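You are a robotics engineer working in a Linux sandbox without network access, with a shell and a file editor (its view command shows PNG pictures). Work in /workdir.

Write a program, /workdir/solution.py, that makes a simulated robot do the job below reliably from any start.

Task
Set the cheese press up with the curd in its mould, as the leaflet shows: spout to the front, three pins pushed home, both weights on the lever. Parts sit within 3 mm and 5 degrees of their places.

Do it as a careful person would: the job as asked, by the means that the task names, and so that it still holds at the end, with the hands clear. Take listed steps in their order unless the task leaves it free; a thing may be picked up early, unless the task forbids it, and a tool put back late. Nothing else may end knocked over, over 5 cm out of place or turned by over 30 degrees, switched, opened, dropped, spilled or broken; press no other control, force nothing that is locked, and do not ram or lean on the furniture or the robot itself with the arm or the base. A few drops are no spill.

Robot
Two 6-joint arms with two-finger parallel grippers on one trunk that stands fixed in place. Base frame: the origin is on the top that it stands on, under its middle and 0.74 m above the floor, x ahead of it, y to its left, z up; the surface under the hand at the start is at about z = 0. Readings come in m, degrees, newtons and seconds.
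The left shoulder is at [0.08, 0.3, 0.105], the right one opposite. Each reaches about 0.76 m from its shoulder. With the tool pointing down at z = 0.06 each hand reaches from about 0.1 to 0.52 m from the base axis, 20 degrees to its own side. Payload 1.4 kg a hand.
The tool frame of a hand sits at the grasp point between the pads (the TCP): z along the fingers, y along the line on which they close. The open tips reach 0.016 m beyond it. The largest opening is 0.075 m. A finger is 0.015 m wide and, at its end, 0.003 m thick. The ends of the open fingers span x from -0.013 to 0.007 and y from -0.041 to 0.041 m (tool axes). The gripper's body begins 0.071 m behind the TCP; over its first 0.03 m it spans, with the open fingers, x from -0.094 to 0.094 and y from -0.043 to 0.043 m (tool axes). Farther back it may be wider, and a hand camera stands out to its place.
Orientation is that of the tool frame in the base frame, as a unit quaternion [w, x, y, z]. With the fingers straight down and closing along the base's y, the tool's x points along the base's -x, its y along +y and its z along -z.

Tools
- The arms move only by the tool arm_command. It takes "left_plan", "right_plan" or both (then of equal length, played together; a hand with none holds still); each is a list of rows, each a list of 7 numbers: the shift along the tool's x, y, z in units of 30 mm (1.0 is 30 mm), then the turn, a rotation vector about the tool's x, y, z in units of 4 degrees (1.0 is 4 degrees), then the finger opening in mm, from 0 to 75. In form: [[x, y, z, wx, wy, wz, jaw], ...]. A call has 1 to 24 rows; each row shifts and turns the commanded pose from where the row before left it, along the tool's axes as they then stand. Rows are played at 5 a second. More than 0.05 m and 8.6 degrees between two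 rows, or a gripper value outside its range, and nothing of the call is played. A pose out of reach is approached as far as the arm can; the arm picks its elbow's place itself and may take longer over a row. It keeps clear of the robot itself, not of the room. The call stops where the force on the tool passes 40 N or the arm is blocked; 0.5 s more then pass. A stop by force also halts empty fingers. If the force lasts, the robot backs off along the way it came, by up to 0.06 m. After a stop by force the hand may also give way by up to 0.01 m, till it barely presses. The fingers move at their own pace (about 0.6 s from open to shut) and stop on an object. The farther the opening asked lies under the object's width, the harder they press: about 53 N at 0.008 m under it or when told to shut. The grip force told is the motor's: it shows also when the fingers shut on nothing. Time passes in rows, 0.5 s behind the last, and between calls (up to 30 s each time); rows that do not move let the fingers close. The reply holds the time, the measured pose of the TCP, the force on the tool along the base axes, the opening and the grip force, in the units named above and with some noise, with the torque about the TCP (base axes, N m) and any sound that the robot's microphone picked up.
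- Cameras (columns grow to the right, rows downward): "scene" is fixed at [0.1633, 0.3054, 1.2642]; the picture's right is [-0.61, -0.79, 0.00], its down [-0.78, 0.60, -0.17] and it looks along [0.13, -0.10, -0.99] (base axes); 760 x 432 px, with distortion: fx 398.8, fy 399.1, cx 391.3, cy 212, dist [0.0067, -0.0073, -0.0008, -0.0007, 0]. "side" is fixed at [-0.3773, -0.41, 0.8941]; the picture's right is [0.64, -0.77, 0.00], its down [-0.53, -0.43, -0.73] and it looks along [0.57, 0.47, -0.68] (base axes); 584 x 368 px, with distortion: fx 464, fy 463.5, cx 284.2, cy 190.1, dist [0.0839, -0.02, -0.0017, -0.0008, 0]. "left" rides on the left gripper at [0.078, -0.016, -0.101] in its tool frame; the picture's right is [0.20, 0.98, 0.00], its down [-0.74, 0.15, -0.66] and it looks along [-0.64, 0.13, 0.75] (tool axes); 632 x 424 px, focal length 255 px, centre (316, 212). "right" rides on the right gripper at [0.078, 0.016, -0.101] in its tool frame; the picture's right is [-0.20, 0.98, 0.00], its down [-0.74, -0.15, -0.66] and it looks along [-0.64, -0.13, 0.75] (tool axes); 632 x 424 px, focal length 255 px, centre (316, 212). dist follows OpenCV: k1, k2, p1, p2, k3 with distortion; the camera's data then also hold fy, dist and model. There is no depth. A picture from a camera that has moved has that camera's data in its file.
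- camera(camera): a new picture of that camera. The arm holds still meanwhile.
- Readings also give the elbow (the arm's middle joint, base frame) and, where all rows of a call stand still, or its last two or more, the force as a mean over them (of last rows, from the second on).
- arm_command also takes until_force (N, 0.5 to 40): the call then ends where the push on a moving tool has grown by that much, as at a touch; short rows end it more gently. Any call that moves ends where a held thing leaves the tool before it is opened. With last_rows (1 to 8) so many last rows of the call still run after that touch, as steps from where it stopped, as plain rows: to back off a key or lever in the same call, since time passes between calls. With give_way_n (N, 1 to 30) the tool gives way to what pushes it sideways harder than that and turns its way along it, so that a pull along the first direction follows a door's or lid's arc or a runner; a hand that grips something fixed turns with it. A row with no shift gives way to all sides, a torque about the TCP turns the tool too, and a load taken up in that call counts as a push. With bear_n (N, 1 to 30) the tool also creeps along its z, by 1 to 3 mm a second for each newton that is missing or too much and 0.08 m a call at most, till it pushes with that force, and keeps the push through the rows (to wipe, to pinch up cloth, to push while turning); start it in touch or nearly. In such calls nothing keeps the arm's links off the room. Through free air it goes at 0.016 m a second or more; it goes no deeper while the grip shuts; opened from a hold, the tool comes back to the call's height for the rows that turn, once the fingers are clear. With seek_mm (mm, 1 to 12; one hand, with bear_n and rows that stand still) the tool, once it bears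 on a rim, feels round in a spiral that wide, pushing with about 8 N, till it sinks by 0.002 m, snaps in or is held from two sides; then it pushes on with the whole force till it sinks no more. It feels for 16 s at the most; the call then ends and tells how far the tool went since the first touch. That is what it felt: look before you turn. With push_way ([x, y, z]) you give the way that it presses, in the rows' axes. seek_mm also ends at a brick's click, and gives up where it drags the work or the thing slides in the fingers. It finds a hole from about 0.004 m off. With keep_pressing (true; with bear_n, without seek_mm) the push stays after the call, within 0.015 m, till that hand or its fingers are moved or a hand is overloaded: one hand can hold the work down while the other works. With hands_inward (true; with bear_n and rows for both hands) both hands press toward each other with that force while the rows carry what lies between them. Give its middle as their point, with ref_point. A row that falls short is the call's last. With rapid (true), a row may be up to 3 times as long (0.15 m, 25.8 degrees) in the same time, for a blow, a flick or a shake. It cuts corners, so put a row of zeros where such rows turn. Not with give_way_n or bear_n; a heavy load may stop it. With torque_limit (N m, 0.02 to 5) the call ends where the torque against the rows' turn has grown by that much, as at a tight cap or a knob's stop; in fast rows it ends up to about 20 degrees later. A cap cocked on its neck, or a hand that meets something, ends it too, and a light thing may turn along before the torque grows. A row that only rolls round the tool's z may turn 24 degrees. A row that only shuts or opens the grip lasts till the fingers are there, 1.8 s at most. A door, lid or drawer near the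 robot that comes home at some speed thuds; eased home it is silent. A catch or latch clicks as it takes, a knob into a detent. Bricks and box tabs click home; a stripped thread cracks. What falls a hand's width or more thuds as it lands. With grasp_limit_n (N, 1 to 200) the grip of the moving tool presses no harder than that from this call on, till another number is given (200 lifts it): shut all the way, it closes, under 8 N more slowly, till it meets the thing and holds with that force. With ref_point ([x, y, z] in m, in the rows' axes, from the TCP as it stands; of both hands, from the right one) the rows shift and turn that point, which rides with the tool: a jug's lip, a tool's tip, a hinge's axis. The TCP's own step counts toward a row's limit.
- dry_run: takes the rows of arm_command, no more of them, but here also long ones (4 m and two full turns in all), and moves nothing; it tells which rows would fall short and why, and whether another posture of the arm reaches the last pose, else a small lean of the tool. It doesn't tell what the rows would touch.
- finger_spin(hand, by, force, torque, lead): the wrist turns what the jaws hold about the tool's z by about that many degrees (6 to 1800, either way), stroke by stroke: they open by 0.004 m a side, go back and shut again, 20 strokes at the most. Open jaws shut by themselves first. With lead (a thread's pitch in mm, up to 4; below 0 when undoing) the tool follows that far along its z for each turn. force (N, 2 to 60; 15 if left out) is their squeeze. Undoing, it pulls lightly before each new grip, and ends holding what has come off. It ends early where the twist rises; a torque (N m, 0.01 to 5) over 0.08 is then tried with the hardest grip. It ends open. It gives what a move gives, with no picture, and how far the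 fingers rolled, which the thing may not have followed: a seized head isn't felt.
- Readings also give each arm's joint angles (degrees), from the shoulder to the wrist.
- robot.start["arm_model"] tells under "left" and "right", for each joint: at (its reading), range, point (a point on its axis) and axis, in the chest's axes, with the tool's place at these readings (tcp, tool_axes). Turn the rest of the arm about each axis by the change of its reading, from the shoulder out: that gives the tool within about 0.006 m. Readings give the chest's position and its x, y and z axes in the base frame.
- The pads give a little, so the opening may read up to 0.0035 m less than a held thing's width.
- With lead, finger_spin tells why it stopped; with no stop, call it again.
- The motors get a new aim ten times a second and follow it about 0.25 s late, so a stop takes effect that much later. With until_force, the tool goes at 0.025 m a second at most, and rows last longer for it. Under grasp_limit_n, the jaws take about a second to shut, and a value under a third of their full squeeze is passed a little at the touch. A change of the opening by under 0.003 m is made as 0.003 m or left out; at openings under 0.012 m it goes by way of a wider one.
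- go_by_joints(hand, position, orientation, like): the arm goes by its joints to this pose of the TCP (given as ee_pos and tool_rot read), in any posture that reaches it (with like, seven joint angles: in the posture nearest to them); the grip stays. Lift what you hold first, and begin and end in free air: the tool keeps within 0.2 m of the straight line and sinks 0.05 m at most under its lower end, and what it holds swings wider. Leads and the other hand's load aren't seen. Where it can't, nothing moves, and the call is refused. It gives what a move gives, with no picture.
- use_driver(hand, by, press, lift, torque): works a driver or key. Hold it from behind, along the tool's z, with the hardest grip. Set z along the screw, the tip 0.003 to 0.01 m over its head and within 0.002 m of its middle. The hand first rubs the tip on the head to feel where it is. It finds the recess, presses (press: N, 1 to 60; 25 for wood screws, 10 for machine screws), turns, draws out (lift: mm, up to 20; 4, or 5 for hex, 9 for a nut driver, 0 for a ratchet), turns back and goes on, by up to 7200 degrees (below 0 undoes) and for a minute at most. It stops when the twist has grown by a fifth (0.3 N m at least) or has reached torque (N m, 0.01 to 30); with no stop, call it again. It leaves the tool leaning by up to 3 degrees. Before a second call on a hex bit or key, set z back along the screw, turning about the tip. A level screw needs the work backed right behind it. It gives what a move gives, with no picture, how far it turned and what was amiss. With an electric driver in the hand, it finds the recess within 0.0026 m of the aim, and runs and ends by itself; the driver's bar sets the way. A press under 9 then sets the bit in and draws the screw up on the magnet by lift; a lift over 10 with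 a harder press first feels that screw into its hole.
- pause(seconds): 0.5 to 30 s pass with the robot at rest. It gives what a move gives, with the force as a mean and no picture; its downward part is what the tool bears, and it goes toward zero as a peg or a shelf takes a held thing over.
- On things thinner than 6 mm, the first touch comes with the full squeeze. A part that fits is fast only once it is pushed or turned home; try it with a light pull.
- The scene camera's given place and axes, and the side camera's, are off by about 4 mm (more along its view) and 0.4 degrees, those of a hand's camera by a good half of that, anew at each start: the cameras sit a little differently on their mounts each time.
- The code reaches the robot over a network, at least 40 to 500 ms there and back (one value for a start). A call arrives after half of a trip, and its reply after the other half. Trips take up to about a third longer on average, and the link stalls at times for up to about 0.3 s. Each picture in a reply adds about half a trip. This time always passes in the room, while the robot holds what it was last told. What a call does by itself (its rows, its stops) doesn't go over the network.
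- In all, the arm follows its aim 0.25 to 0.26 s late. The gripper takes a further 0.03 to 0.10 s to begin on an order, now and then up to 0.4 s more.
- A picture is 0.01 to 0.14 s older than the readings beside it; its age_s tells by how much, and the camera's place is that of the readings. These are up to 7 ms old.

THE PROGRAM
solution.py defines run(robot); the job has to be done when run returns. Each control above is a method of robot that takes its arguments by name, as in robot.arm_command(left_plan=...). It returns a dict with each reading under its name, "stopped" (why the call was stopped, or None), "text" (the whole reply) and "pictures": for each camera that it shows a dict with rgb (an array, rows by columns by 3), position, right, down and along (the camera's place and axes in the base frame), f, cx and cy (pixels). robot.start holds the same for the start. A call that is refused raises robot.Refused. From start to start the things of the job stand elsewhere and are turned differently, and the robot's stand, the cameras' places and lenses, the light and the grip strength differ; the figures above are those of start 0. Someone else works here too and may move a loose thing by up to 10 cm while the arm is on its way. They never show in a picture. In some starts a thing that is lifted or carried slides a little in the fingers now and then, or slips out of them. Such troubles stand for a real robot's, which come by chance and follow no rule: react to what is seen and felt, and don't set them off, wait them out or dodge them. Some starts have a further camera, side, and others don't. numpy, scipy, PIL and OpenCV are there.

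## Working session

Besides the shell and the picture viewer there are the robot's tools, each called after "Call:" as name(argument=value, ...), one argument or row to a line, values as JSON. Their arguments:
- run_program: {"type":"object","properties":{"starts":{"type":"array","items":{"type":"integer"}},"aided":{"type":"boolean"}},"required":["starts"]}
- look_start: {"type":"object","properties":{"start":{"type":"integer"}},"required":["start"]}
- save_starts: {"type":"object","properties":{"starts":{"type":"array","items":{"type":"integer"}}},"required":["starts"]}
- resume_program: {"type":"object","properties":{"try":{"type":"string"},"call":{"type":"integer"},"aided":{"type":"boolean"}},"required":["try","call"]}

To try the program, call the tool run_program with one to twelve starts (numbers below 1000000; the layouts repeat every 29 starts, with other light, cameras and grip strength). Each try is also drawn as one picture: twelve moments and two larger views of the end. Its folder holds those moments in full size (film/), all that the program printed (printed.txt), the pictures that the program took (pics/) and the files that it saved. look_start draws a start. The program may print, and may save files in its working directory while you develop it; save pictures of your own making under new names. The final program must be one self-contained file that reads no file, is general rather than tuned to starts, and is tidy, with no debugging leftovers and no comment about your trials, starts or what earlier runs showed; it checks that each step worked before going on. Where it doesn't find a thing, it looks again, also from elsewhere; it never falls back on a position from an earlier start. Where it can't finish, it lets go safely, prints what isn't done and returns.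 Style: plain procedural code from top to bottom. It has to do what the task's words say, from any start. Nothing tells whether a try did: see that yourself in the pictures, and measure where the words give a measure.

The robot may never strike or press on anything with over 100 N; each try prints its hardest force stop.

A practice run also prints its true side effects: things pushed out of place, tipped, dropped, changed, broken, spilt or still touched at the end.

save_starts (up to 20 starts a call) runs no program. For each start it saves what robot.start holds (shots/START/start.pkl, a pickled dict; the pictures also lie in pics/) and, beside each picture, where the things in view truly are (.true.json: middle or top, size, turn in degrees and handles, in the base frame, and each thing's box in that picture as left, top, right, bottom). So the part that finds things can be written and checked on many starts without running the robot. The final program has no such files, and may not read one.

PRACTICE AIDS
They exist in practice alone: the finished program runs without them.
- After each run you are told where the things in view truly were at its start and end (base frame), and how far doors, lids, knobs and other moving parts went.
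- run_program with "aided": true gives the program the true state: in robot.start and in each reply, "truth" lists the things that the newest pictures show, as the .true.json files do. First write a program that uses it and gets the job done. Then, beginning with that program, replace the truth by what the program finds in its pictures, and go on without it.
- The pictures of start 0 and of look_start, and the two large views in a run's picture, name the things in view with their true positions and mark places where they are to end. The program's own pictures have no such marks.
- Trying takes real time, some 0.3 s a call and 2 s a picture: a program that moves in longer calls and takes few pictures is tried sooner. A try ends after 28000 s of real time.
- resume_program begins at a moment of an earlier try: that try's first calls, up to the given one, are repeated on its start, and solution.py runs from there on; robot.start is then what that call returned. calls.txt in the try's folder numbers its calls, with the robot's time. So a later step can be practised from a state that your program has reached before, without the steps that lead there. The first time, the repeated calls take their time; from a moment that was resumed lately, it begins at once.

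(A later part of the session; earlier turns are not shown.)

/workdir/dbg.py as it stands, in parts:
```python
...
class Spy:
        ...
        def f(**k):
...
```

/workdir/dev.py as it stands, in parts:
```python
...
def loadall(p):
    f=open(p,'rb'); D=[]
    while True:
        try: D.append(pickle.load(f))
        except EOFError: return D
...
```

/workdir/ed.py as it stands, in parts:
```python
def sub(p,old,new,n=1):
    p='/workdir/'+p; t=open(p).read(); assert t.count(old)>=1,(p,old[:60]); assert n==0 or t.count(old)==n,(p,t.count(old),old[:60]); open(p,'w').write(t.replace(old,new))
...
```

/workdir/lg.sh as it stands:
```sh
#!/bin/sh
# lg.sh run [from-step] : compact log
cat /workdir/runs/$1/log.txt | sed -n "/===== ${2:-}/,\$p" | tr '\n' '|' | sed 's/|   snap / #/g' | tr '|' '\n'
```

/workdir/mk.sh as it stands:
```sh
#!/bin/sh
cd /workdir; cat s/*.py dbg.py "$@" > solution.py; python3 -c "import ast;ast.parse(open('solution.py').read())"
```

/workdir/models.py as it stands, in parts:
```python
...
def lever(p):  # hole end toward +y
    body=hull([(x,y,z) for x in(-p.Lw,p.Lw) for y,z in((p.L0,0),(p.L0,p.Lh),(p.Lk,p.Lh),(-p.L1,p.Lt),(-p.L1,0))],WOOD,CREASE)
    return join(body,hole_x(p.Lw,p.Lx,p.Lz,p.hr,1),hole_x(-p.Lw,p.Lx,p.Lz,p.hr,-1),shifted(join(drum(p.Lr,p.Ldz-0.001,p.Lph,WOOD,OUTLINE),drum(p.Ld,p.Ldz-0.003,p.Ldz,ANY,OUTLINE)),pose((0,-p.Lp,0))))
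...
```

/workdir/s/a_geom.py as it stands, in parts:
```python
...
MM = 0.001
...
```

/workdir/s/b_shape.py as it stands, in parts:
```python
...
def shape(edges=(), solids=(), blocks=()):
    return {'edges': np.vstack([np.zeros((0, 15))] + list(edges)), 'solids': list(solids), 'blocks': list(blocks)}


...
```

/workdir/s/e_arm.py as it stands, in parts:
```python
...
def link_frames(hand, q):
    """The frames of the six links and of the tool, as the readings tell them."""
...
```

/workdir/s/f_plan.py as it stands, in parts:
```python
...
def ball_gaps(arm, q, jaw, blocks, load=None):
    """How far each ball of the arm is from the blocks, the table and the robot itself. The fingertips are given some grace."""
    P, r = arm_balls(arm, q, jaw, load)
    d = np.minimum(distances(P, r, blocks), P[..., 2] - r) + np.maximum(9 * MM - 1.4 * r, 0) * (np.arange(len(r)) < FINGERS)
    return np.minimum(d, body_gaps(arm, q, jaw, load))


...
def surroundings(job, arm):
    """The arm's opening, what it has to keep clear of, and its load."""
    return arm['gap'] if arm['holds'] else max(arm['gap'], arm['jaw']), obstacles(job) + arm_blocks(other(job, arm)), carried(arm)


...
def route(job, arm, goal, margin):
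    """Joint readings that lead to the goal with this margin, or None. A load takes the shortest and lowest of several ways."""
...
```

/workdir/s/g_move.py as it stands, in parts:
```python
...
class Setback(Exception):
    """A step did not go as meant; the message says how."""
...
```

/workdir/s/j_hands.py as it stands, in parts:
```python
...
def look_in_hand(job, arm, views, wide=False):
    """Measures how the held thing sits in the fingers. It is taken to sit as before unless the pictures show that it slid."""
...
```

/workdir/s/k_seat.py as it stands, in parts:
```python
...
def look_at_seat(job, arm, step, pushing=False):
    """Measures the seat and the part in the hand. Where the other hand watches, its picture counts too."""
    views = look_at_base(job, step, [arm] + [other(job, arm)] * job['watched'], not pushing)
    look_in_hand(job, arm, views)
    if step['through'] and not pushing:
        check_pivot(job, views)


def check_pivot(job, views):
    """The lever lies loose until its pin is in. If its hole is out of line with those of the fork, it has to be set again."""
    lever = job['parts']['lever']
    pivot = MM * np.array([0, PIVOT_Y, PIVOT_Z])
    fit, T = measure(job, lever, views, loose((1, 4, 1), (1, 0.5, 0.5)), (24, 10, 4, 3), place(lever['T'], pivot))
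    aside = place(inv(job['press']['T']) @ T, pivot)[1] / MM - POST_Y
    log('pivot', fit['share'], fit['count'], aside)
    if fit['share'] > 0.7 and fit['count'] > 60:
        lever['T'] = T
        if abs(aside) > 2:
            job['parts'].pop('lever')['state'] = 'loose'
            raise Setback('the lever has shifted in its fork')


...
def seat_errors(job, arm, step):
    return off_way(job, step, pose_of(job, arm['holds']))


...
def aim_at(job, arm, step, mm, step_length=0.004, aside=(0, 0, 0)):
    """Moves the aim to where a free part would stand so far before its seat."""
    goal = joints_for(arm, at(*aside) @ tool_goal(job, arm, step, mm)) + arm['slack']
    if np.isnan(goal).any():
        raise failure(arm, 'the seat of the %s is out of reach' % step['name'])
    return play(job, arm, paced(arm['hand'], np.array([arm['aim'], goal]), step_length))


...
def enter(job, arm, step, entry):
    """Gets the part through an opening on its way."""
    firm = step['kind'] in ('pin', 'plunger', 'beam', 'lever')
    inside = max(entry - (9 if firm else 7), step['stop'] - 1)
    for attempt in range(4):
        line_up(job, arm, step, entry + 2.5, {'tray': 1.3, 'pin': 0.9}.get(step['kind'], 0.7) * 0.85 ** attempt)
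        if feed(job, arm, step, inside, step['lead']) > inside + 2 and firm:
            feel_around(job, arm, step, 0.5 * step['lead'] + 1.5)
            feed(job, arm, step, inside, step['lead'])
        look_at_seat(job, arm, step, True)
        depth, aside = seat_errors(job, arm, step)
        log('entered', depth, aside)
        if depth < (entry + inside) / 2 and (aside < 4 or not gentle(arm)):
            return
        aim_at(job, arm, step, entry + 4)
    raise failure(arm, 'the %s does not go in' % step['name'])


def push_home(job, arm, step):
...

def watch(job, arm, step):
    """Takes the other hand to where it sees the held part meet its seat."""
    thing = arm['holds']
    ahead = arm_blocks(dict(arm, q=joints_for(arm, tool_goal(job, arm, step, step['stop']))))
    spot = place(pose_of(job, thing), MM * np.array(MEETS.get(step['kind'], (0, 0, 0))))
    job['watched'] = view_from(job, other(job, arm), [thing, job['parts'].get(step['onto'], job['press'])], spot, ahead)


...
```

```bash
cd /workdir && ./lg.sh 034_start12 'lever$' | cut -c1-150 | head -90
```

```text
===== lever
call 526
grip lever right 0.42 False 50.00 [-8.4 -121.1 37.1]
travel left 28.00 9 57 0
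travel right 28.00 2 62 0
found 0.96 143 [-0.7 -0.9 0.8 -0.0 -0.2 0.2] E[3.7 1.3 -2.2 y-0.7] #276
near 0.92 295 [0.4 0.2 -0.2 0.0 -0.3 -0.0] E[3.9 1.5 -2.4 y-0.7]
shut 7.00 60.30 [0.5 0.8 -0.5 -0.1 -0.0 0.3]
in hand 0.87 139 7.00 [-0.1 -0.4 0.1 0.1 -0.3 0.1] E[4.3 2.9 -1.6 y-0.6] #277
travel right 28.00 6 34 6
sight right 0.81 25 3.76 [-0.3 0.4 -0.0 0.0 0.0 0.0]
in hand 0.88 139 7.00 [0.0 -0.0 -0.1 -0.3 0.2 -0.1] E[4.5 2.6 0.4 y0.3] #278
view from left 120 1.16
travel left 28.00 2 70 0
sight right 0.71 22 3.76 [-0.3 0.2 -0.0 0.0 0.0 0.0]
sight left 0.86 120 3.63 [-0.6 -0.8 0.5 0.1 0.0 -0.1]
in hand 0.92 371 7.00 [-0.0 -0.0 -0.1 0.1 0.2 0.0] E[4.5 2.6 0.2 y0.2] #279 #280
sight right 0.90 28 3.76 [0.0 -0.3 0.1 -0.0 -0.0 -0.0]
sight left 0.91 125 3.63 [-0.2 0.1 0.1 0.1 -0.0 0.0]
in hand 0.91 347 7.00 [-0.0 0.2 -0.2 0.0 0.2 -0.1] E[4.2 2.9 0.7 y0.1] #281 #282
line up 36.21 3.29 1.10
sight right 0.79 26 3.76 [0.5 -1.1 0.4 -0.0 -0.0 -0.1]
sight left 0.81 112 3.63 [-0.2 0.0 0.2 0.0 -0.0 0.0]
in hand 0.88 346 7.00 [0.2 0.3 -0.7 0.1 0.2 -0.2] E[4.9 2.5 0.8 y0.2] #283 #284
line up 36.50 2.42 2.41
sight right 0.73 24 3.76 [0.7 -1.1 0.6 -0.0 -0.1 -0.1]
sight left 0.87 118 3.63 [-0.2 0.0 0.1 0.0 -0.0 0.0]
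in hand 0.87 332 7.00 [0.1 0.1 -0.3 -0.0 -0.0 0.0] E[4.8 2.4 0.0 y0.0] #285 #286
line up 36.50 1.44 1.06
sight right 0.94 29 3.76 [0.3 -0.7 0.1 -0.0 -0.0 -0.0]
sight left 0.88 119 3.63 [-0.1 0.1 -0.0 -0.0 -0.0 0.0]
in hand 0.89 338 7.00 [-0.2 -0.2 0.5 0.0 -0.1 0.0] E[4.6 2.9 0.8 y-0.0] #287 #288
line up 36.11 0.48 0.16
feed 26.11 26.23 0.90 [0.5 -0.0 0.2 0.1 0.0 -0.1] [-1.2 -2.0 -2.4] None
feed 25 25.23 1.23 [0.8 -0.0 0.4 0.1 0.2 -0.1] [0.2 -2.4 -3.3] None
sight right 0.74 23 3.76 [0.0 0.0 -0.0 -0.0 0.0 -0.0]
sight left 0.90 118 3.63 [-0.1 0.1 -0.1 -0.0 -0.0 0.0]
in hand 0.88 323 7.00 [-0.9 -0.8 2.4 -0.4 -0.3 0.1] E[5.7 2.3 -0.3 y0.3] #289 #290
entered 25.52 2.88
feed 15.52 16.29 1.68 [1.4 -0.1 0.8 0.1 0.2 0.1] [-0.5 -2.7 -2.8] None
feed 5.52 5.89 2.10 [0.7 -0.2 1.0 0.2 0.2 0.0] [-1.3 -2.3 -1.1] None
feed 2 2.78 1.97 [0.8 -0.2 0.8 0.2 0.2 0.0] [-1.1 -2.5 -2.1] None
sight right 0.90 28 3.79 [-0.3 0.6 -0.3 0.0 0.0 0.0]
sight left 0.87 102 3.63 [-0.2 0.3 -0.0 -0.0 0.0 0.0]
in hand 0.79 294 7.00 [-0.5 -0.5 1.3 -0.3 0.2 0.0] E[6.3 2.6 -0.1 y0.1] #291 #292
line up -0.60 0.90 0.30
sight right 0.88 29 3.78 [0.3 -0.9 0.3 -0.0 -0.0 -0.0]
sight left 0.90 108 3.63 [-0.2 0.0 0.2 0.1 -0.0 0.0]
in hand 0.89 326 7.00 [1.2 1.0 -3.0 0.4 0.1 -0.1] E[4.9 2.6 0.9 y-0.3] #293 #294
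release -0.54 2.78
withdraw 197 [12.5 13.7 19.6 30.5]
sight right 0.91 51 3.70 [-0.4 0.1 -0.3 -0.0 0.0 -0.0]
sight left 0.85 103 3.63 [-0.1 0.1 0.1 -0.0 -0.0 0.0]
seated lever [110.6] 1.30 0.93 E[4.6 2.7 0.5 y-0.4] #295 #296
===== lever pin
call 586
grip pin left 0.58 False 25.00 [-31.6 0.0 12.0]
travel right 28.00 6 96 0
travel left 28.00 8 49 10
found 0.83 90 [1.7 1.2 -0.5 0.0 -0.1 -1.1] E[5.8 3.4 -1.5 y-0.4] #297
near 0.82 168 [0.6 0.2 -0.5 0.1 -0.2 -0.0] E[6.4 3.5 -2.0 y-0.5]
shut 15.10 61.00 [-0.5 0.6 0.1 0.2 -0.3 -0.2]
in hand 0.88 66 15.10 [-0.5 0.8 -0.2 -0.3 -0.2 -0.2] E[8.0 3.7 -1.6 y-0.3] #298
travel left 28.00 11 50 7
sight left 0.94 310 3.49 [0.2 0.3 0.6 -0.0 -0.1 0.0]
in hand 0.78 58 15.10 [0.4 -0.1 -0.2 -0.1 -0.3 0.2] E[6.6 3.4 -0.7 y-0.2] #299
pivot 0.98 105 -9.19
SETBACK the lever has shifted in its fork
in hand 0.81 61 15.10 [0.0 0.0 -0.0 0.0 -0.0 0.1] E[6.6 3.3 -0.7 y-0.3] #300
travel left 28.00 8 21 2
in hand 0.91 69 15.10 [-0.4 -0.0 -0.0 0.2 0.7 0.1] E[7.0 5.7 -0.5 y-0.5] #301
ODD call 613 left 2.25 0.45 [-19.9 -19.9 145.9 29.7 99.0 25.6] left joints allow a turn about the tool's z of: [160.0, -90.0] stopped in row 6 (left h
withdraw 0 [12.5 13.3 17.5 24.8]
grip lever left 0.62 False 40.00 [-7.1 -121.1 38.4]
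travel left 28.00 12 53 0
found 0.99 198 [2.4 9.8 -1.6 -0.4 0.4 -0.4] E[5.9 2.9 -1.5 y-1.1] #302
near 0.83 334 [-1.9 -0.0 1.7 0.4 0.0 0.4] E[4.0 2.7 0.2 y-0.7]
shut 7.00 59.90 [0.2 0.1 0.8 0.0 -0.0 0.4]
in hand 0.92 172 7.00 [-0.8 0.3 1.0 -0.0 -0.1 0.1] E[5.2 3.0 -0.3 y-0.4] #303
sight left 0.84 57 3.53 [-0.1 0.1 -0.4 -0.0 -0.0 -0.1]
in hand 0.92 174 7.00 [-0.0 0.0 0.0 0.0 0.0 -0.0] E[5.1 3.0 0.1 y-0.3] #304
view from right 6 1.62
travel right 28.00 2 136 0
sight left 0.90 61 3.50 [-0.0 0.0 -0.0 0.0 -0.0 -0.0]
sight right 0.75 75 4.56 [0.7 0.9 -2.1 -0.1 -0.0 -0.2]
in hand 0.88 228 7.00 [0.0 -0.1 0.1 -0.2 -0.1 -0.2] E[4.7 3.0 0.2 y-0.1] #305 #306
feed -1.90 -1.09 2.07 [-1.7 0.3 0.0 -0.4 -0.1 -0.1] [-1.0 1.5 -1.3] None
sight left 0.84 59 3.50 [-0.0 0.7 0.3 0.0 -0.0 0.0]
sight right 0.75 74 4.56 [-0.1 0.2 -0.2 -0.0 0.0 -0.0]
in hand 0.82 213 7.00 [0.1 -0.0 -0.1 -0.2 -0.1 -0.1] E[4.4 2.9 0.1 y0.2] #307 #308
```

```bash
cd /workdir && export OMP_NUM_THREADS=1 && grep -n "pivot" runs/034_start12/log.txt | tr '\n' ' '; grep -h "^pivot" runs/034_start2[04]/log.txt | tr '\n' ' '; python3 vs.py v/a.png 034_start12 700 2 299b 299 && cat s/d_vision.py
```

```text
940:pivot 0.98 105 -9.19 999:pivot 0.97 112 -1.06 1007:pivot 0.95 221 -1.25 1013:pivot 0.94 203 -2.01 1073:pivot 0.91 90 0.31 1081:pivot 0.93 223 -2.15 1140:pivot 0.98 99 2.13 1198:pivot 0.97 103 -9.25 1263:pivot 0.89 103 -2.23 1322:pivot 0.97 97 2.18 1381:pivot 0.93 90 -2.20 1452:pivot 0.94 107 -2.90 pivot 0.97 103 -0.27 pivot 0.91 212 -0.63 pivot 0.93 215 -0.59 pivot 0.70 113 -0.79 pivot 0.78 197 -0.75 pivot 0.77 180 -0.50 pivot 0.76 180 -0.55 # ---------------------------------------------------------------- fitting shapes to pictures

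def make_view(picture):
    U, _, V = np.linalg.svd(np.array([picture['right'], picture['down'], picture['along']], float).T)
    smooth = cv2.GaussianBlur(picture['rgb'].astype(np.float32) / 255, (0, 0), 0.6)
    return {'T': pose(picture['position'], U @ V), 'f': np.array([picture['f'], picture.get('fy', picture['f'])]),
            'c': np.array([picture['cx'], picture['cy']]) - 0.5, 'dist': np.array(picture.get('dist', np.zeros(5))),
            'lab': cv2.cvtColor(smooth, cv2.COLOR_RGB2Lab), 'size': smooth.shape[1::-1], 'arms': []}


def pixels(view, Y):
    """Where points, given in the camera's own frame, show in its picture."""
    z = np.maximum(Y[..., 2], 1e-3)
    x, y = Y[..., 0] / z, Y[..., 1] / z
    if view['dist'].any():
        k1, k2, p1, p2, k3 = view['dist']
        r = np.minimum(x * x + y * y, 2.0)
        d = 1 + r * (k1 + r * (k2 + r * k3))
        x, y = x * d + 2 * p1 * x * y + p2 * (r + 2 * x * x), y * d + p1 * (r + 2 * y * y) + 2 * p2 * x * y
    return np.stack([x, y], -1) * view['f'] + view['c']


def hidden(eye, X, solids):
    out, D = np.zeros(len(X), bool), X - eye
    for planes in solids:
        b = D @ planes[:, :3].T
        b[np.abs(b) < 1e-9] = 1e-9
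        t = -(planes[:, :3] @ eye + planes[:, 3] + 0.6 * MM) / b
        out |= np.where(b < 0, t, 0).max(1).clip(0) < np.where(b > 0, t, 1).min(1).clip(None, 1)
    return out


def contour(E, eye):
    """The edge points as the eye sees them, their outward normals, and which are outline and which a crease."""
    along, ray = E[:, 3:6], E[:, 0:3] - eye
    across = ray - along * np.sum(ray * along, -1, keepdims=True)
    distance = np.linalg.norm(across, axis=-1, keepdims=True)
    u, mean = across / distance, E[:, 6:9] + E[:, 9:12]
    out = np.cross(along, u)
    out *= np.where(np.sum(out * mean, -1, keepdims=True) < 0, -1, 1)
    k = np.minimum(E[:, 12:13] / distance, 0.9)
    out = out * np.sqrt(1 - k * k) - u * k
    face1, face2 = np.sum(E[:, 6:9] * u, -1), np.sum(E[:, 9:12] * u, -1)
    outline = (E[:, 13] == FLANK) | ((E[:, 13] != NOOK) & (face1 * face2 < 0))
    crease = np.isin(E[:, 13], (CREASE, NOOK)) & (face1 < -0.15) & (face2 < -0.15)
    return E[:, 0:3] + E[:, 12:13] * np.where(crease[..., None], unit(mean), out), out, outline, crease


def soft(x):
    return np.clip(0.5 + x, 0, 1)


def likeness(lab, stuff):
    """How well colours suit materials, from 0 to 1. Hues are taken relative to lightness, so that shade changes little."""
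    L = lab[..., 0]
    red, yellow = lab[..., 1] / (L + 16), lab[..., 2] / (L + 16)
    return np.select([stuff == WOOD, stuff == RED, stuff == GREEN, stuff == BLACK, (stuff == PALE) | (stuff == CREAM)],
                     [(soft((yellow - 0.06) / 0.07) + soft((yellow + 0.14) / 0.1)) / 2 * soft((1.3 * np.abs(yellow) + 0.1 - red) / 0.12),
                      soft((red - 0.16) / 0.12) * soft((red - 0.9 * yellow - 0.03) / 0.12),
                      soft((-red - 0.15) / 0.1), soft((32 - L) / 10) * soft((lab[..., 2] + 14) / 6) * soft((8 - lab[..., 2]) / 6),
                      soft((L - 30) / 15) * soft((yellow + 0.27) / 0.08)], 1.0)


def visible_edges(view, camera, form, blockers, nearest=0.02):
    """The shape's edge points that a camera can see: their places, pixels, normals in the picture, and how fast they move along those."""
    E, eye, back = form['edges'], camera[:3, 3], inv(camera)
    X, out, outline, crease = contour(E, eye)
    Y = place(back, X)
    uv = pixels(view, Y)
    seen = np.flatnonzero((outline | crease) & (Y[:, 2] > nearest) & (uv > 4).all(1) & (uv < np.subtract(view['size'], 5)).all(1))
    lift = outline * (0.4 * MM + 0.42 * E[:, 12] * (E[:, 13] != FLANK))
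    seen = seen[~hidden(eye, X[seen] + out[seen] * lift[seen, None], form['solids'])]
    seen = seen[np.unique(uv[seen] // 2 @ (1, 1000), return_index=True)[1]]
    seen = seen[~hidden(eye, X[seen], blockers)]
    slopes = np.stack([pixels(view, Y[seen] + 1e-5 * back[:3, k]) - uv[seen] for k in range(3)], -1) / 1e-5
    normal = unit(np.einsum('nij,nj->ni', slopes, E[seen, 3:6]))[:, ::-1] * (-1, 1)
    normal *= np.where(np.einsum('ni,nij,nj->n', normal, slopes, out[seen]) < 0, -1, 1)[:, None]
    stride = np.maximum(0.1 / Y[seen, 2:], 1)
    return {'X': X[seen], 'uv': uv[seen], 'normal': normal * stride, 'slope': np.einsum('ni,nij->nj', normal / stride, slopes),
            'stuff': E[seen, 14:15], 'outline': outline[seen, None]}


def probe(view, camera, form, blockers, reach):
    """Colour profiles across each visible edge point of the shape, reach steps to either side.
    A step is a pixel, or more where the edge is very near the camera."""
    e = visible_edges(view, camera, form, blockers, 0.015 + 0.001 * reach)
    if len(e['X']) < 3:
        return None
    d, normal = np.arange(-2 * reach - 5, 2 * reach + 6) * 0.5, e['normal'][:, None]
    grids = [(e['uv'][:, None] + d[:, None] * normal + s * normal[..., ::-1] * (1, -1)).astype(np.float32) for s in (-1, 0, 1)]
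    profile = sum(cv2.remap(view['lab'], g, None, cv2.INTER_CUBIC, borderMode=cv2.BORDER_REPLICATE) for g in grids) / 3
    step = np.linalg.norm((profile[:, 7:-3] - profile[:, 3:-7]) * (0.7, 1, 1), axis=2)
    like = np.maximum(likeness(profile[:, 1:-9], e['stuff']), likeness(profile[:, 9:-1], e['stuff']) * ~e['outline'])
    return dict(e, step=step, like=like, d=d[5:-5])


def nearest_edges(found, expected, width):
    """For each profile, the place and the strength of the best edge near the expected place."""
    g = found['step']
    mid = g[:, 1:-1]
    where = found['d'][1:-1] + 0.25 * (g[:, :-2] - g[:, 2:]) / np.minimum(g[:, :-2] - 2 * mid + g[:, 2:], -1e-6)
    power = mid / (mid + 10) * found['like'][:, 1:-1] * ((mid >= g[:, :-2]) & (mid > g[:, 2:]) & (mid > 3))
    best = np.arange(len(g)), np.argmax(power / (1 + ((where - expected[:, None]) / width) ** 2), 1)
    return where[best], power[best]


def rough_step(found, J):
    """The step that brings most edge points onto edges, by a random search that narrows down."""
    rng = np.random.default_rng(0)
    pick = rng.permutation(len(J))[:260]
    J, g, like = J[pick], found['step'][pick], found['like'][pick]
    n, k = g.shape[1], J.shape[1]
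    power = np.zeros(g.shape, np.float32)
    power[:, 1:-1] = (np.maximum(g - 2, 0) / (g + 8) * like)[:, 1:-1] * ((g[:, 1:-1] >= g[:, :-2]) & (g[:, 1:-1] > g[:, 2:]))
    root = np.linalg.cholesky(inv(J.T @ J / len(J) + np.eye(k)))
    width = max(1.5, np.sqrt(np.mean(np.sum(J * J, 1))) / 4)
    tried = np.vstack([np.zeros(k), rng.normal(size=(1500, k))])
    while True:
        S = power.copy()
        for s in range(1, min(int(3 * width), n - 1) + 1):
            fade = np.float32(np.exp(-0.28 * (s / width) ** 2))
            S[:, s:] = np.maximum(S[:, s:], power[:, :-s] * fade)
            S[:, :-s] = np.maximum(S[:, :-s], power[:, s:] * fade)
        S[:, 0] = S[:, -1] = 0
        cells = np.clip(np.rint(2 * tried @ J.T).astype(int) + n // 2, 0, n - 1) + np.arange(len(J)) * n
        best = tried[np.argsort(0.004 * np.sum(tried ** 2, 1) - S.ravel()[cells].mean(1))[:30]]
        if width <= 1:
            return best[0]
        tried = np.vstack([best, best[rng.integers(0, 30, 600)] + rng.normal(size=(600, k)) @ root.T * width * 0.45])
        width *= 0.75


def align(views, form, blockers, about, basis, reaches):
    """The rigid move of a shape that fits it to the pictures. The basis holds its one-sigma twists about a point."""
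    k = basis.shape[1]
    z = np.zeros(k)
    for reach in reaches:
        move = nudged(np.eye(4), basis @ z, about)
        back = inv(move)
        probes = [probe(view, back @ view['T'], form, [planes @ move for planes in blockers + view['arms']], reach) for view in views]
        probes = [p for p in probes if p]
        if not probes:
            return {'move': np.eye(4), 'share': 0.0, 'count': 0, 'visible': 0, 'info': np.eye(k)}
        found = dict({key: np.concatenate([p[key] for p in probes]) for key in ('X', 'slope', 'step', 'like')}, d=probes[0]['d'])
        J = np.c_[found['slope'] @ back[:3, :3], np.cross(found['X'] - about, found['slope']) @ back[:3, :3]] @ basis
        step = rough_step(found, J) if reach > 6 else np.zeros(k)
        for width in (2.0, 1.2, 0.8, 0.8) if reach > 3 else (1.0, 0.7, 0.6, 0.6):
            where, power = nearest_edges(found, J @ step, 1.5 * width)
            miss = where - J @ step
            weight = 2 * power / (1 + (miss / width) ** 2) ** 2
            info = (J.T * weight) @ J + np.eye(k)
            step = step + np.linalg.solve(info, J.T @ (weight * miss) - z - step)
        z = z + step
    good = (np.abs(miss) < 1) & (power > 0.15)
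    return {'move': nudged(np.eye(4), basis @ z, about), 'share': good.mean(), 'count': good.sum(), 'visible': len(good), 'info': info}


def finger_shape(gap):
    """The two fingers at this opening (mm) and the gripper's body, in the tool frame."""
    tip = [(6.1, 0, 14.3), (6.1, 2.55, 14.3), (-5.8, 0, 14.8), (-5.8, 2.55, 14.8)]
    knee = [(7, 0, -13), (7, 6.65, -13), (-26.6, 0, -13), (-26.6, 3, -13)]
    root = [(7, 2.4, -45.8), (7, 20.3, -45.8), (-56.8, 2.4, -45.8), (-56.8, 12, -45.8)]
    foot = [(7, 3, -68), (7, 25, -68), (7, 25, -54), (-90, 3, -68), (-90, 18, -68)]
    parts = [shape(solids=[solid(slab(-94, 6, -45, 45, -66) + slab(-94, 6, -45, 45, -200))])]
    for s in (1, -1):
        for k, corners in enumerate((tip + knee, knee + root, root + foot)):
            part = hull((np.array(corners) + (0, gap / 2, 0)) * (1, s, 1), BLACK)
            upright = np.abs(part['edges'][:, 5]) > 0.5
            parts.append(dict(part, edges=part['edges'][(k < 2) & (upright | (part['edges'][:, 2] > 0.01))]))
    return join(*parts)
```

View /workdir/v/a.png

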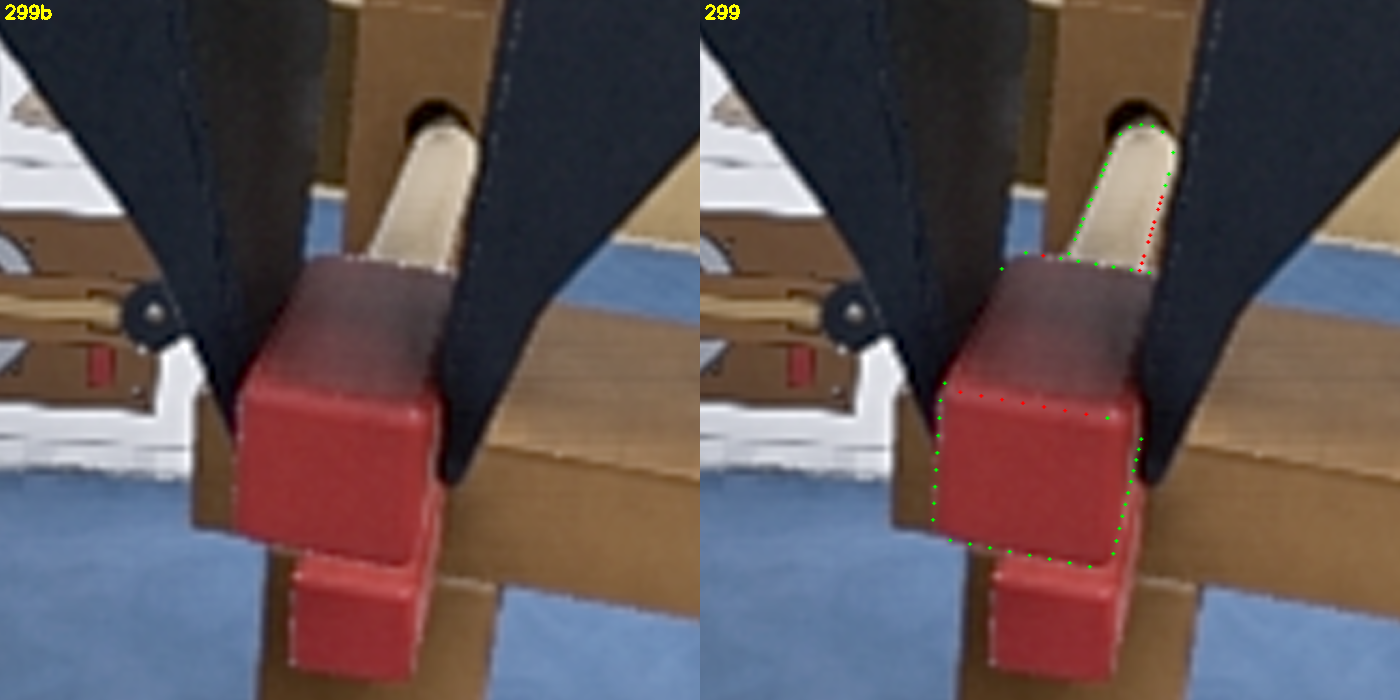

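```bash
cd /workdir && export OMP_NUM_THREADS=1 && cat ed.py rf.py && cat > /tmp/e.py <<'E'
from ed import *
sub('s/k_seat.py',"""    look_in_hand(job, arm, views)
    if step['through'] and not pushing:
        check_pivot(job, views)
""","""    look_in_hand(job, arm, views)
    return views
""")
sub('s/k_seat.py',"def check_pivot(job, views):","def check_pivot(job, views, within):")
sub('s/k_seat.py',"""    if fit['share'] > 0.7 and fit['count'] > 60:
        lever['T'] = T
        if abs(aside) > 2:
            job['parts'].pop('lever')['state'] = 'loose'
            raise Setback('the lever has shifted in its fork')
""","""    if fit['share'] > 0.7 and fit['count'] > 60 and abs(aside) > within:
        job['parts'].pop('lever').update(T=T, state='loose')
        raise Setback('the lever has shifted in its fork')
""")
sub('s/k_seat.py',"""        look_at_seat(job, arm, step, True)
        depth, aside = seat_errors(job, arm, step)
""","""        views = look_at_seat(job, arm, step, True)
        depth, aside = seat_errors(job, arm, step)
""")
sub('s/k_seat.py',"""        aim_at(job, arm, step, entry + 4)
    raise""","""        aim_at(job, arm, step, entry + 4)
        if step['through'] and attempt:
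            check_pivot(job, views, 2)
    raise""")
sub('s/k_seat.py',"""    watch(job, arm, step)
    look_at_seat(job, arm, step)
""","""    watch(job, arm, step)
    views = look_at_seat(job, arm, step)
    if step['through'] and job['watched']:
        check_pivot(job, views, 5)
""")
E
PYTHONPATH=. python3 /tmp/e.py; ./lg.sh 034_start2 'tray' | cut -c1-170 | grep -v "^sight" | head -60
```

```text
def sub(p,old,new,n=1):
    p='/workdir/'+p; t=open(p).read(); assert t.count(old)>=1,(p,old[:60]); assert n==0 or t.count(old)==n,(p,t.count(old),old[:60]); open(p,'w').write(t.replace(old,new))
def func(p,name,new):
    import re
    p='/workdir/'+p; t=open(p).read(); a=t.index('def '+name+'('); m=re.search(r'\n\n\n(?=\S)|\n\n*\Z',t[a:]); open(p,'w').write(t[:a]+new.strip('\n')+t[a+m.start():])
# rf.py run : failed routes
exec(open('dev.py').read())
R=loadall(f'runs/{sys.argv[1]}/route.pkl'); seen=set()
for c,job,h,goal,p in R:
    if p is None and (h,tuple(goal.round(-1))) not in seen:
        seen.add((h,tuple(goal.round(-1))))
        arm=job['arms'][h]; ends=np.array([arm['q'],goal]); g=ball_gaps(arm,ends,*surroundings(job,arm)); g2=ball_gaps(arm,ends,75,arm_blocks(other(job,arm)))
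        print(c,h,arm['q'].round(),goal.round(),'gap',(g.min(1)*1e3).round(),g.argmin(1)-g.shape[1],'arm',(g2.min(1)*1e3).round(),bool(arm['holds']),other(job,arm)['q'].round())
===== tray
call 41
grip tray right 0.60 False 40.00 [-46.3 30.6 23.3]
travel right 28.00 7 107 0
found 0.93 316 [0.7 -2.4 -1.3 0.1 0.1 0.6] E[3.5 3.7 -1.2 y0.2] #1
near 0.77 522 [-0.0 -0.1 0.0 -0.0 -0.0 0.9] E[3.6 3.4 -1.1 y1.1]
shut 1.80 50.90 [-0.8 0.4 -0.2 -0.0 0.0 0.1]
in hand 0.79 246 1.80 [6.5 -0.3 -5.1 -0.7 -0.2 -0.8] E[5.0 0.4 -0.4 y11.3] #2
SETBACK no free way for the right arm
in hand 0.79 250 1.80 [-8.3 -0.4 7.0 7.2 0.0 8.9] E[4.8 3.3 -0.8 y-0.1] #3
SETBACK no free way for the right arm
in hand 0.80 252 1.80 [0.0 0.0 -0.1 -0.1 -0.0 -0.0] E[4.6 3.3 -0.6 y-0.1] #4
travel right 28.00 2 12 0
in hand 0.76 243 1.80 [-0.1 0.0 -0.0 0.0 -0.0 0.1] E[3.7 4.1 -0.3 y-0.7] #5
withdraw 0 [-0.3 6.7 17.3 31.3]
grip tray right 0.89 False 20.00 [54.6 6.6 23.9]
travel right 28.00 2 26 0
found 0.83 263 [0.1 -0.7 -2.6 0.0 0.1 0.1] E[5.0 3.3 -2.6 y-0.3] #6
near 0.82 540 [-0.8 0.2 0.2 -0.1 0.2 0.7] E[4.3 3.3 -2.3 y0.4]
shut 1.00 51.00 [0.2 -0.7 -0.9 0.1 0.3 -0.2]
in hand 0.76 259 1.00 [-1.1 -1.0 0.3 -1.2 0.1 -4.4] E[3.5 4.3 -2.8 y0.8] #7
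travel right 20.00 8 60 10
in hand 0.74 253 1.00 [-0.0 0.1 0.2 -0.1 -0.0 -0.0] E[1.0 3.6 -2.6 y1.1] #8
view from left 120 0.47
travel left 28.00 7 106 0
in hand 0.74 498 1.00 [1.8 -0.6 -3.0 -0.1 1.5 0.6] E[2.2 1.6 -0.7 y0.5] #9 #10
in hand 0.75 500 1.00 [0.6 -0.0 -0.5 0.3 -0.2 0.1] E[2.4 1.8 -0.9 y-0.5] #11 #12
line up 12.28 0.76 0.76
feed 2.28 1.40 0.84 [0.3 -0.7 0.4 0.2 -0.4 -0.3] [-3.1 0.0 -1.0] None
in hand 0.78 514 1.00 [-0.1 -0.5 0.1 0.0 -0.2 0.0] E[2.9 2.1 -0.9 y-0.5] #13 #14
entered 2.32 0.56
feed -1.00 -0.03 1.14 [0.6 -0.8 0.4 0.3 -0.4 -0.3] [1.0 0.0 1.8] None
feed -2.00 -0.97 1.20 [0.7 -0.2 0.6 0.3 -0.6 -0.3] [1.9 -0.9 3.8] None
in hand 0.77 512 1.00 [0.3 -0.0 -0.0 -0.7 -0.2 0.5] E[2.9 2.1 -0.8 y-0.7] #15 #16
release 0.17 0.83
withdraw 0 [-2.9 4.1 14.6 18.5]
seated tray [89.6 76.9 72.1] 0.62 0.60 E[2.9 2.2 -0.6 y-0.5] #17 #18
===== mould
call 105
grip mould right 1.00 False 20.00 [-3.8 0.0 62.3]
travel left 28.00 6 106 0
travel right 28.00 12 65 2
found 0.98 208 [2.8 0.4 1.3 0.4 -0.4 0.0] E[2.9 2.8 1.4] #19
near 0.96 414 [0.1 -0.2 -0.1 -0.0 -0.1 -0.0] E[2.9 2.7 1.3]
shut 65.10 19.70 [-0.0 0.4 0.1 0.2 -0.0 0.0]
in hand 0.91 197 65.10 [-0.1 -0.5 0.6 -0.0 0.2 0.0] E[2.2 3.1 1.1] #20
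travel right 28.00 9 32 9
ODD call 122 right 81.26 13.98 [22.6 -25.8 123.9 61.7 96.8 17.0] right joints allow a turn about the tool's z of: [110.0, -150.0] stopped in row 6 (right hand): the held 
SETBACK the right arm was stopped: stopped in row 6 (right hand): the held thing left the tool; the commanded pose is now the measured one
withdraw 0 [37.1 40.0 40.0 40.0]
view from right 120 2.43
travel right 28.00 7 26 0
onto 0.88 218 [-1.0 -0.2 -0.2 0.0 -0.0 0.0] E[2.1 2.0 -0.3 y-0.5] #21
seated mould [45.9 41.1 43.4] 0.97 0.44 E[100.5 -70.5 21.6] #22
travel right 28.00 6 69 0
search mould [23.7 -5.0] [56.5 -212.7 0.0]
search mould [35.1 74.9] [627.9 -315.2 33.0]
grip mould right 0.55 True 60.00 [-8.2 4.8 57.5]
travel right 28.00 2 74 3
found 0.03 7 [0.8 0.6 0.0 0.2 0.1 -0.6] E[349.1 -73.5 -10.8] #23
```

```bash
cd /workdir && export OMP_NUM_THREADS=1 && python3 rf.py 034_start2; ./lg.sh 034_start2 'mould' | cut -c1-130 | grep -E "^(SETB|search|found|grip|gone)" | sed -n 3,22p; cat runs/034_start2/printed.txt | tail -12 | cut -c1-200; ls runs/034_start2/pics | tail -3; cat vs.py | head -30; python3 vs.py v/a.png 034_start2 600 2 20 22b
```

```text
54 right [ 65.  16. 106.  18.  94.   9.] [  1. -21. 141.  29.  63. -34.] gap [40.  8.] [-338  -85] arm [40. 40.] True [-110.   -9.   99.   60.   90.   -0.]
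56 right [ 65.  16. 106.  18.  94.   9.] [ -4. -18. 138.  37.  56. -51.] gap [40.  8.] [-338  -85] arm [40. 40.] True [-110.   -9.   99.   60.   90.   -0.]
76 right [ 63.  47.  51.  74.  70. -63.] [  1.  20.  94.  70.  69. -98.] gap [39.  8.] [ -63 -166] arm [40. 40.] True [-110.   -9.   99.   60.   90.   -0.]
SETBACK the right arm was stopped: stopped in row 6 (right hand): the held thing left the tool; the commanded pose is now the meas
search mould [23.7 -5.0] [56.5 -212.7 0.0]
search mould [35.1 74.9] [627.9 -315.2 33.0]
grip mould right 0.55 True 60.00 [-8.2 4.8 57.5]
found 0.03 7 [0.8 0.6 0.0 0.2 0.1 -0.6] E[349.1 -73.5 -10.8] #23
SETBACK the mould is not where it was seen
search mould [17.4 -5.0] [14.2 4.2 -0.0]
search mould [34.2 40.8] [624.4 -262.5 33.0]
search mould [24.2 14.4] [56.5 -212.8 0.0]
search mould [31.5 44.2] [598.7 -270.4 33.0]
search mould [24.0 -5.0] [56.5 -212.6 0.0]
search mould [37.0 39.3] [627.0 -265.1 33.0]
search mould [14.8 32.2] [277.1 -176.2 33.0]
search mould [7.4 14.6] [282.2 -247.5 33.0]
search mould [22.5 -5.0] [22.8 -8.9 -0.0]
search mould [10.4 9.7] [77.1 -712.1 -0.0]
search mould [0.0 -5.0] 
search mould [22.0 39.6] [294.3 -202.5 33.0]
search mould [5.9 1.2] [225.3 86.3 0.0]
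search mould [17.6 34.8] [227.7 -210.3 33.0]
tray, try 2: no free way for the right arm
mould, try 1: the right arm was stopped: stopped in row 6 (right hand): the held thing left the tool; the commanded pose is now the measured one
mould, try 2: the mould is not where it was seen
mould, try 3: the mould is nowhere to be seen
mould, try 4: no grip on the mould
mould, try 5: the mould is not where it was seen
mould, try 6: the mould is not where it was seen
mould, try 7: the mould is not where it was seen
mould, try 8: the mould is not where it was seen
mould, try 9: the mould is nowhere to be seen
Stopped: the mould could not be set.
Not done: mould, curd, follower, beam, left pin, right pin, plunger, lever, lever pin, first weight, second weight.
313_left.png
317_right.json
317_right.png
# view snaps: python3 vs.py out run scale cols n1 n2 ...  (crops round the fitted thing)
exec(open('dev.py').read())
def load_snap(run,n):
    d,items,others=pickle.load(open(glob.glob(f'/workdir/runs/{run}/snap{n:03d}.pkl')[0],'rb'))
    d['lab']=cv2.cvtColor(cv2.GaussianBlur(d['rgb'].astype(np.float32)/255,(0,0),0.6),cv2.COLOR_RGB2Lab); d.setdefault('arms',d.get('fingers')); d['size']=d['rgb'].shape[1::-1]; return d,items,others
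def tile(v,items,others,size=420,pad=25,flip=True,bare=False):
    forms=[shifted(KINDS[k]['shape'],T) for k,T in items]; bl=[p for k,T in others for p in shifted(KINDS[k]['shape'],T)['solids']]
    Y=place(inv(v['T']),np.vstack([f['edges'][:,:3] for f in forms])); uv=pixels(v,Y[Y[:,2]>0.02]); H,W=v['rgb'].shape[:2]
    uv=np.clip(uv,0,(W,H)); c=(uv.max(0)+uv.min(0))/2; r=max(min((uv.max(0)-uv.min(0)).max()/2+pad,H/2),20); c=np.clip(c,r,np.array([W,H])-r); s=size/(2*r)
    M=np.array([[s,0,(r-c[0])*s],[0,s,(r-c[1])*s]]); im=cv2.warpAffine((255*(v['rgb'][...,::-1]/255.)**0.7).astype(np.uint8),M,(size,size),flags=cv2.INTER_CUBIC)
    for f in forms if not bare else ():
        pr=probe(v,v['T'],f,bl+v['arms'],3)
        if pr is None: continue
        w,p=nearest_edges(pr,np.zeros(len(pr['X'])),1.0); good=(abs(w)<1)&(p>0.15)
        for q,g in zip(pr['uv'],good): cv2.circle(im,tuple(((q*s+M[:,2])*16).astype(int)),20,(0,255,0) if g else (0,0,255),-1,cv2.LINE_AA,4)
    return im[::-1,::-1].copy() if flip and not v['dist'].any() else im
def sheet(out,ims,cols):
    while len(ims)%cols: ims.append(np.zeros_like(ims[0]))
    cv2.imwrite(out,np.vstack([np.hstack(ims[i:i+cols]) for i in range(0,len(ims),cols)]))
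if __name__=='__main__':
    out,run,size,cols=sys.argv[1],sys.argv[2],int(sys.argv[3]),int(sys.argv[4]); ims=[]
    for n in sys.argv[5:]:
        im=tile(*load_snap(run,int(n.strip('b'))),size,bare='b' in n); cv2.putText(im,n,(4,18),0,0.6,(0,255,255),2); ims.append(im)
    sheet(out,ims,cols)
```

```bash
cd /workdir && export OMP_NUM_THREADS=1 && python3 - <<'E'
import cv2,glob,numpy as np
P='runs/034_start2/pics/'
fs=sorted(glob.glob(P+'*.png')); sc=[f for f in fs if 'scene' in f]; print([f[-13:-10] for f in sc])
a=cv2.imread('v/a.png'); s0=cv2.imread(sc[0]); s1=cv2.imread(sc[-1])
top=np.hstack([cv2.resize(s0,(760,432)),cv2.resize(s1,(760,432))])
a=cv2.resize(a,(1000,500)); a=np.hstack([a,np.zeros((500,520,3),np.uint8)])
cv2.imwrite('v/b.png',np.vstack([top,a]))
E
```

```text
['000', '005', '059', '089', '132', '160', '170', '172', '174', '220', '222', '224', '227', '236', '238', '240', '249', '251', '260', '262', '264', '273', '275', '277']
```

View /workdir/v/b.png

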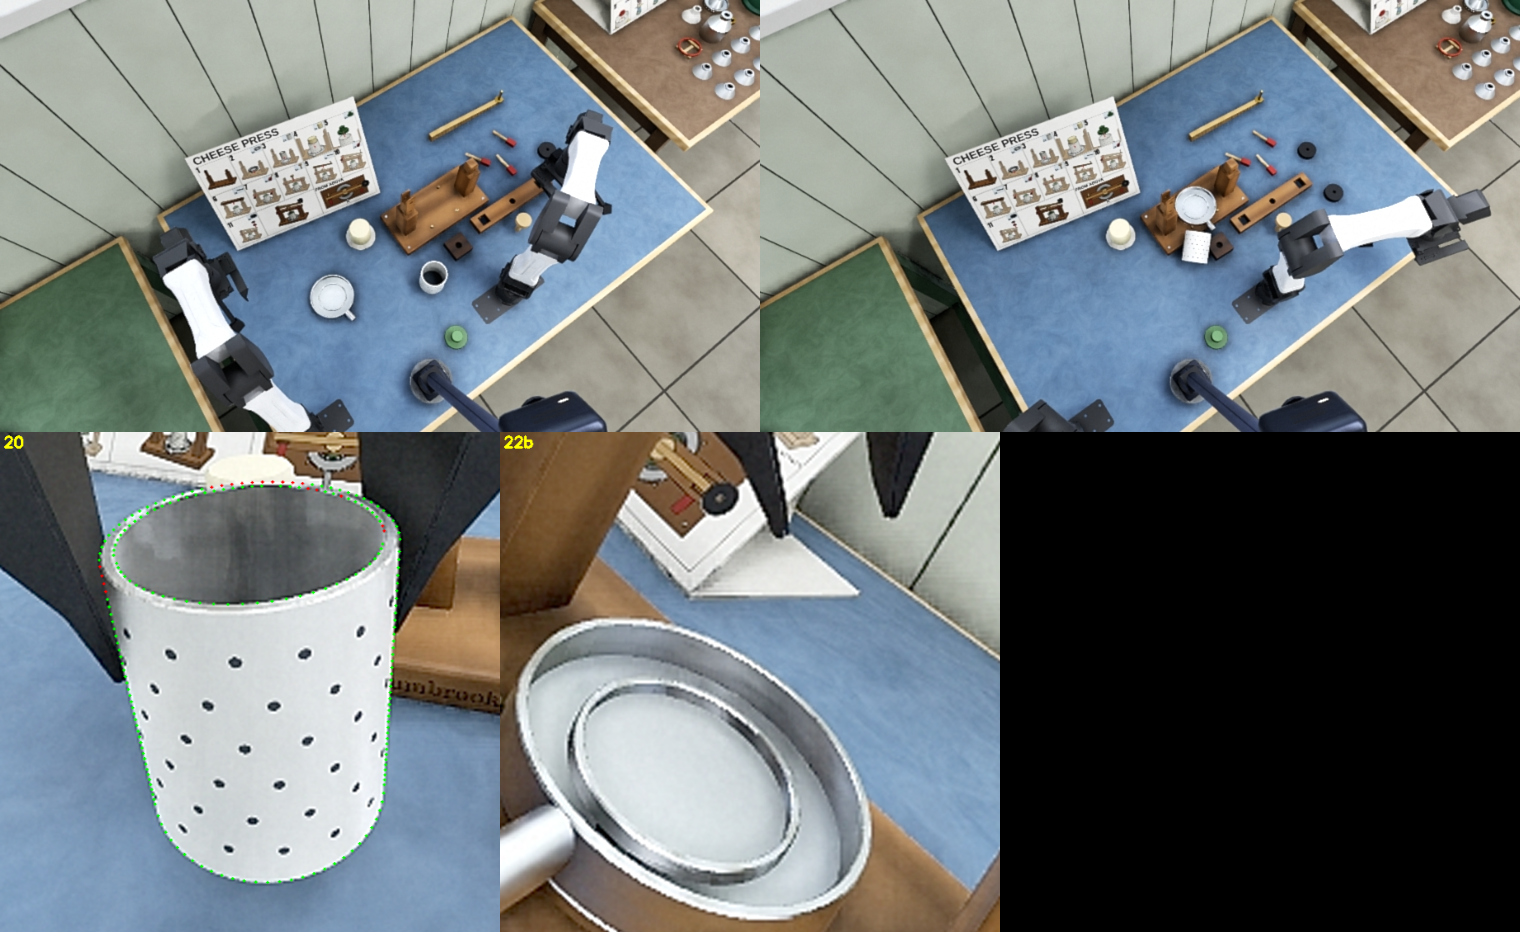

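```bash
cd /workdir && export OMP_NUM_THREADS=1 && cat > sl.py <<'E'
exec(open('dev.py').read())
import os
for d in sorted(glob.glob('runs/0*')):
    if len(sys.argv)>1 and d[5:8]<sys.argv[1]: continue
    if not os.path.exists(d+'/k.pkl'): continue
    K=loadall(d+'/k.pkl'); ev=[]
    for i,k in enumerate(K):
        if len(k)>8 and k[8] and 'left the tool' in k[8]:
            p=link_frames(k[2],k[5])[6][:3,3]; ev.append('%s c%d z%.0f'%(k[1],k[0],p[2]*1e3))
    print(d[5:],K[-1][1],'|',ev) if ev else None
print(len(glob.glob('runs/0*')))
E
python3 sl.py; grep -l "left the tool" runs/*/log.txt | wc -l; grep -c "slipped out" runs/*/log.txt | grep -v ":0"; ls runs | awk -F_ '{print $2}' | sort | uniq -c | sort -k2.6n | awk '{printf "%s:%s ",substr($2,6),$1}'; ls runs/034_start2 | grep -v snap
```

```text
031_start7 second weight | ['lever c604 z165']
033_start17 second weight | ['beam c361 z67']
034_start2 mould | ['mould c122 z127']
034_start24 second weight | ['lever pin c589 z183']
50
5
runs/033_start17/log.txt:1
runs/033_start20/log.txt:9
10:1 11:1 12:1 14:1 16:1 18:1 24:1 6:1 7:1 1:2 17:2 20:2 3:2 2:4 0:14 8:15 calls.txt
film
film.png
job_mould.pkl
job_tray.pkl
k.pkl
log.txt
pics
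printed.txt
route.pkl
solution.py
```

```bash
cd /workdir && export OMP_NUM_THREADS=1 && cat dev.py | head -20 && ./mk.sh && cat > rt.py <<'E'
# rt.py runs : failed routes, retried with the present planner
exec(open('dev.py').read())
import time
for d in sorted(sum([glob.glob('runs/%s*'%a) for a in sys.argv[1:]],[])):
    R=loadall(d+'/route.pkl'); i=0
    for i in range(len(R)-3):
        if all(r[4] is None and r[0]==R[i][0] and np.allclose(r[3],R[i][3]) for r in R[i:i+4]):
            c,job,h,goal,p=R[i]; arm=job['arms'][h]; ends=np.array([arm['q'],goal]); g=ball_gaps(arm,ends,*surroundings(job,arm))
            t=time.time(); res=None
            for m in (28,20,13,8):
                p=route(job,arm,goal,m*MM)
                if p is not None: res=(m,len(p)); break
            print(d[5:],c,h,arm['q'].round(),goal.round(),'gap',(g.min(1)*1e3).round(),g.argmin(1),g.shape[1],arm['holds'] and arm['holds']['kind'],res,'%.0fs'%(time.time()-t))
E
python3 rt.py 033 034
```

```text
MODE='dev'
import glob,pickle,json,time,sys,os
for f in sorted(glob.glob('/workdir/s/*.py')): exec(compile(open(f).read(),f,'exec'))
np.set_printoptions(precision=3,suppress=True,linewidth=170)
def load_truth(s):
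    d={}
    for c in('scene','side','left','right'):
        p=f'/workdir/shots/{s}/pics/000_{c}.true.json'
        if os.path.exists(p):
            tr=json.load(open(p)); tr=tr if isinstance(tr,list) else tr['things']
            for t in tr: d[(t['name'],tuple(t['centre']))]=t
    return list(d.values())
def true_things(tr):
    out=[]
    for t in tr:
        n=t['name']; k=n if n in KINDS else n.split()[-1]
        if k not in KINDS: continue
        c=np.array(t['centre']);c[2]=t['foot_top_z'][0]; a=t['yaw']
        T=pose(t['centre'])@rz(a+90) if k=='pin' else pose(c)@rz(a+90)@at(13,0,0) if k=='tray' else pose(c)@rz(a+90)
        out.append({'kind':k,'T':T,'state':'loose'})
033_start17 430 right [ 51. -13. 130.  63.  87.  40.] [ 76.   2. 118.  59.  87. -71.] gap [ -9. -11.] [ 90 121] 141 beam None 0s
034_start2 54 right [ 65.  16. 106.  18.  94.   9.] [  1. -21. 141.  29.  63. -34.] gap [40.  8.] [  0 253] 338 tray None 20s
034_start2 56 right [ 65.  16. 106.  18.  94.   9.] [ -4. -18. 138.  37.  56. -51.] gap [40.  8.] [  0 253] 338 tray None 19s
034_start24 598 left [-110.  -10.  100.   60.   90.    0.] [78. 42. 58. 54. 94. 12.] gap [ 40. -16.] [  0 100] 105 None None 0s
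034_start24 600 left [-110.  -10.  100.   60.   90.    0.] [78. 37. 70. 43. 95. 12.] gap [ 40. -15.] [  0 100] 105 None None 0s
034_start24 602 left [-110.  -10.  100.   60.   90.    0.] [78. 50. 44. 66. 93. 12.] gap [ 40. -15.] [  0 100] 105 None None 0s
```

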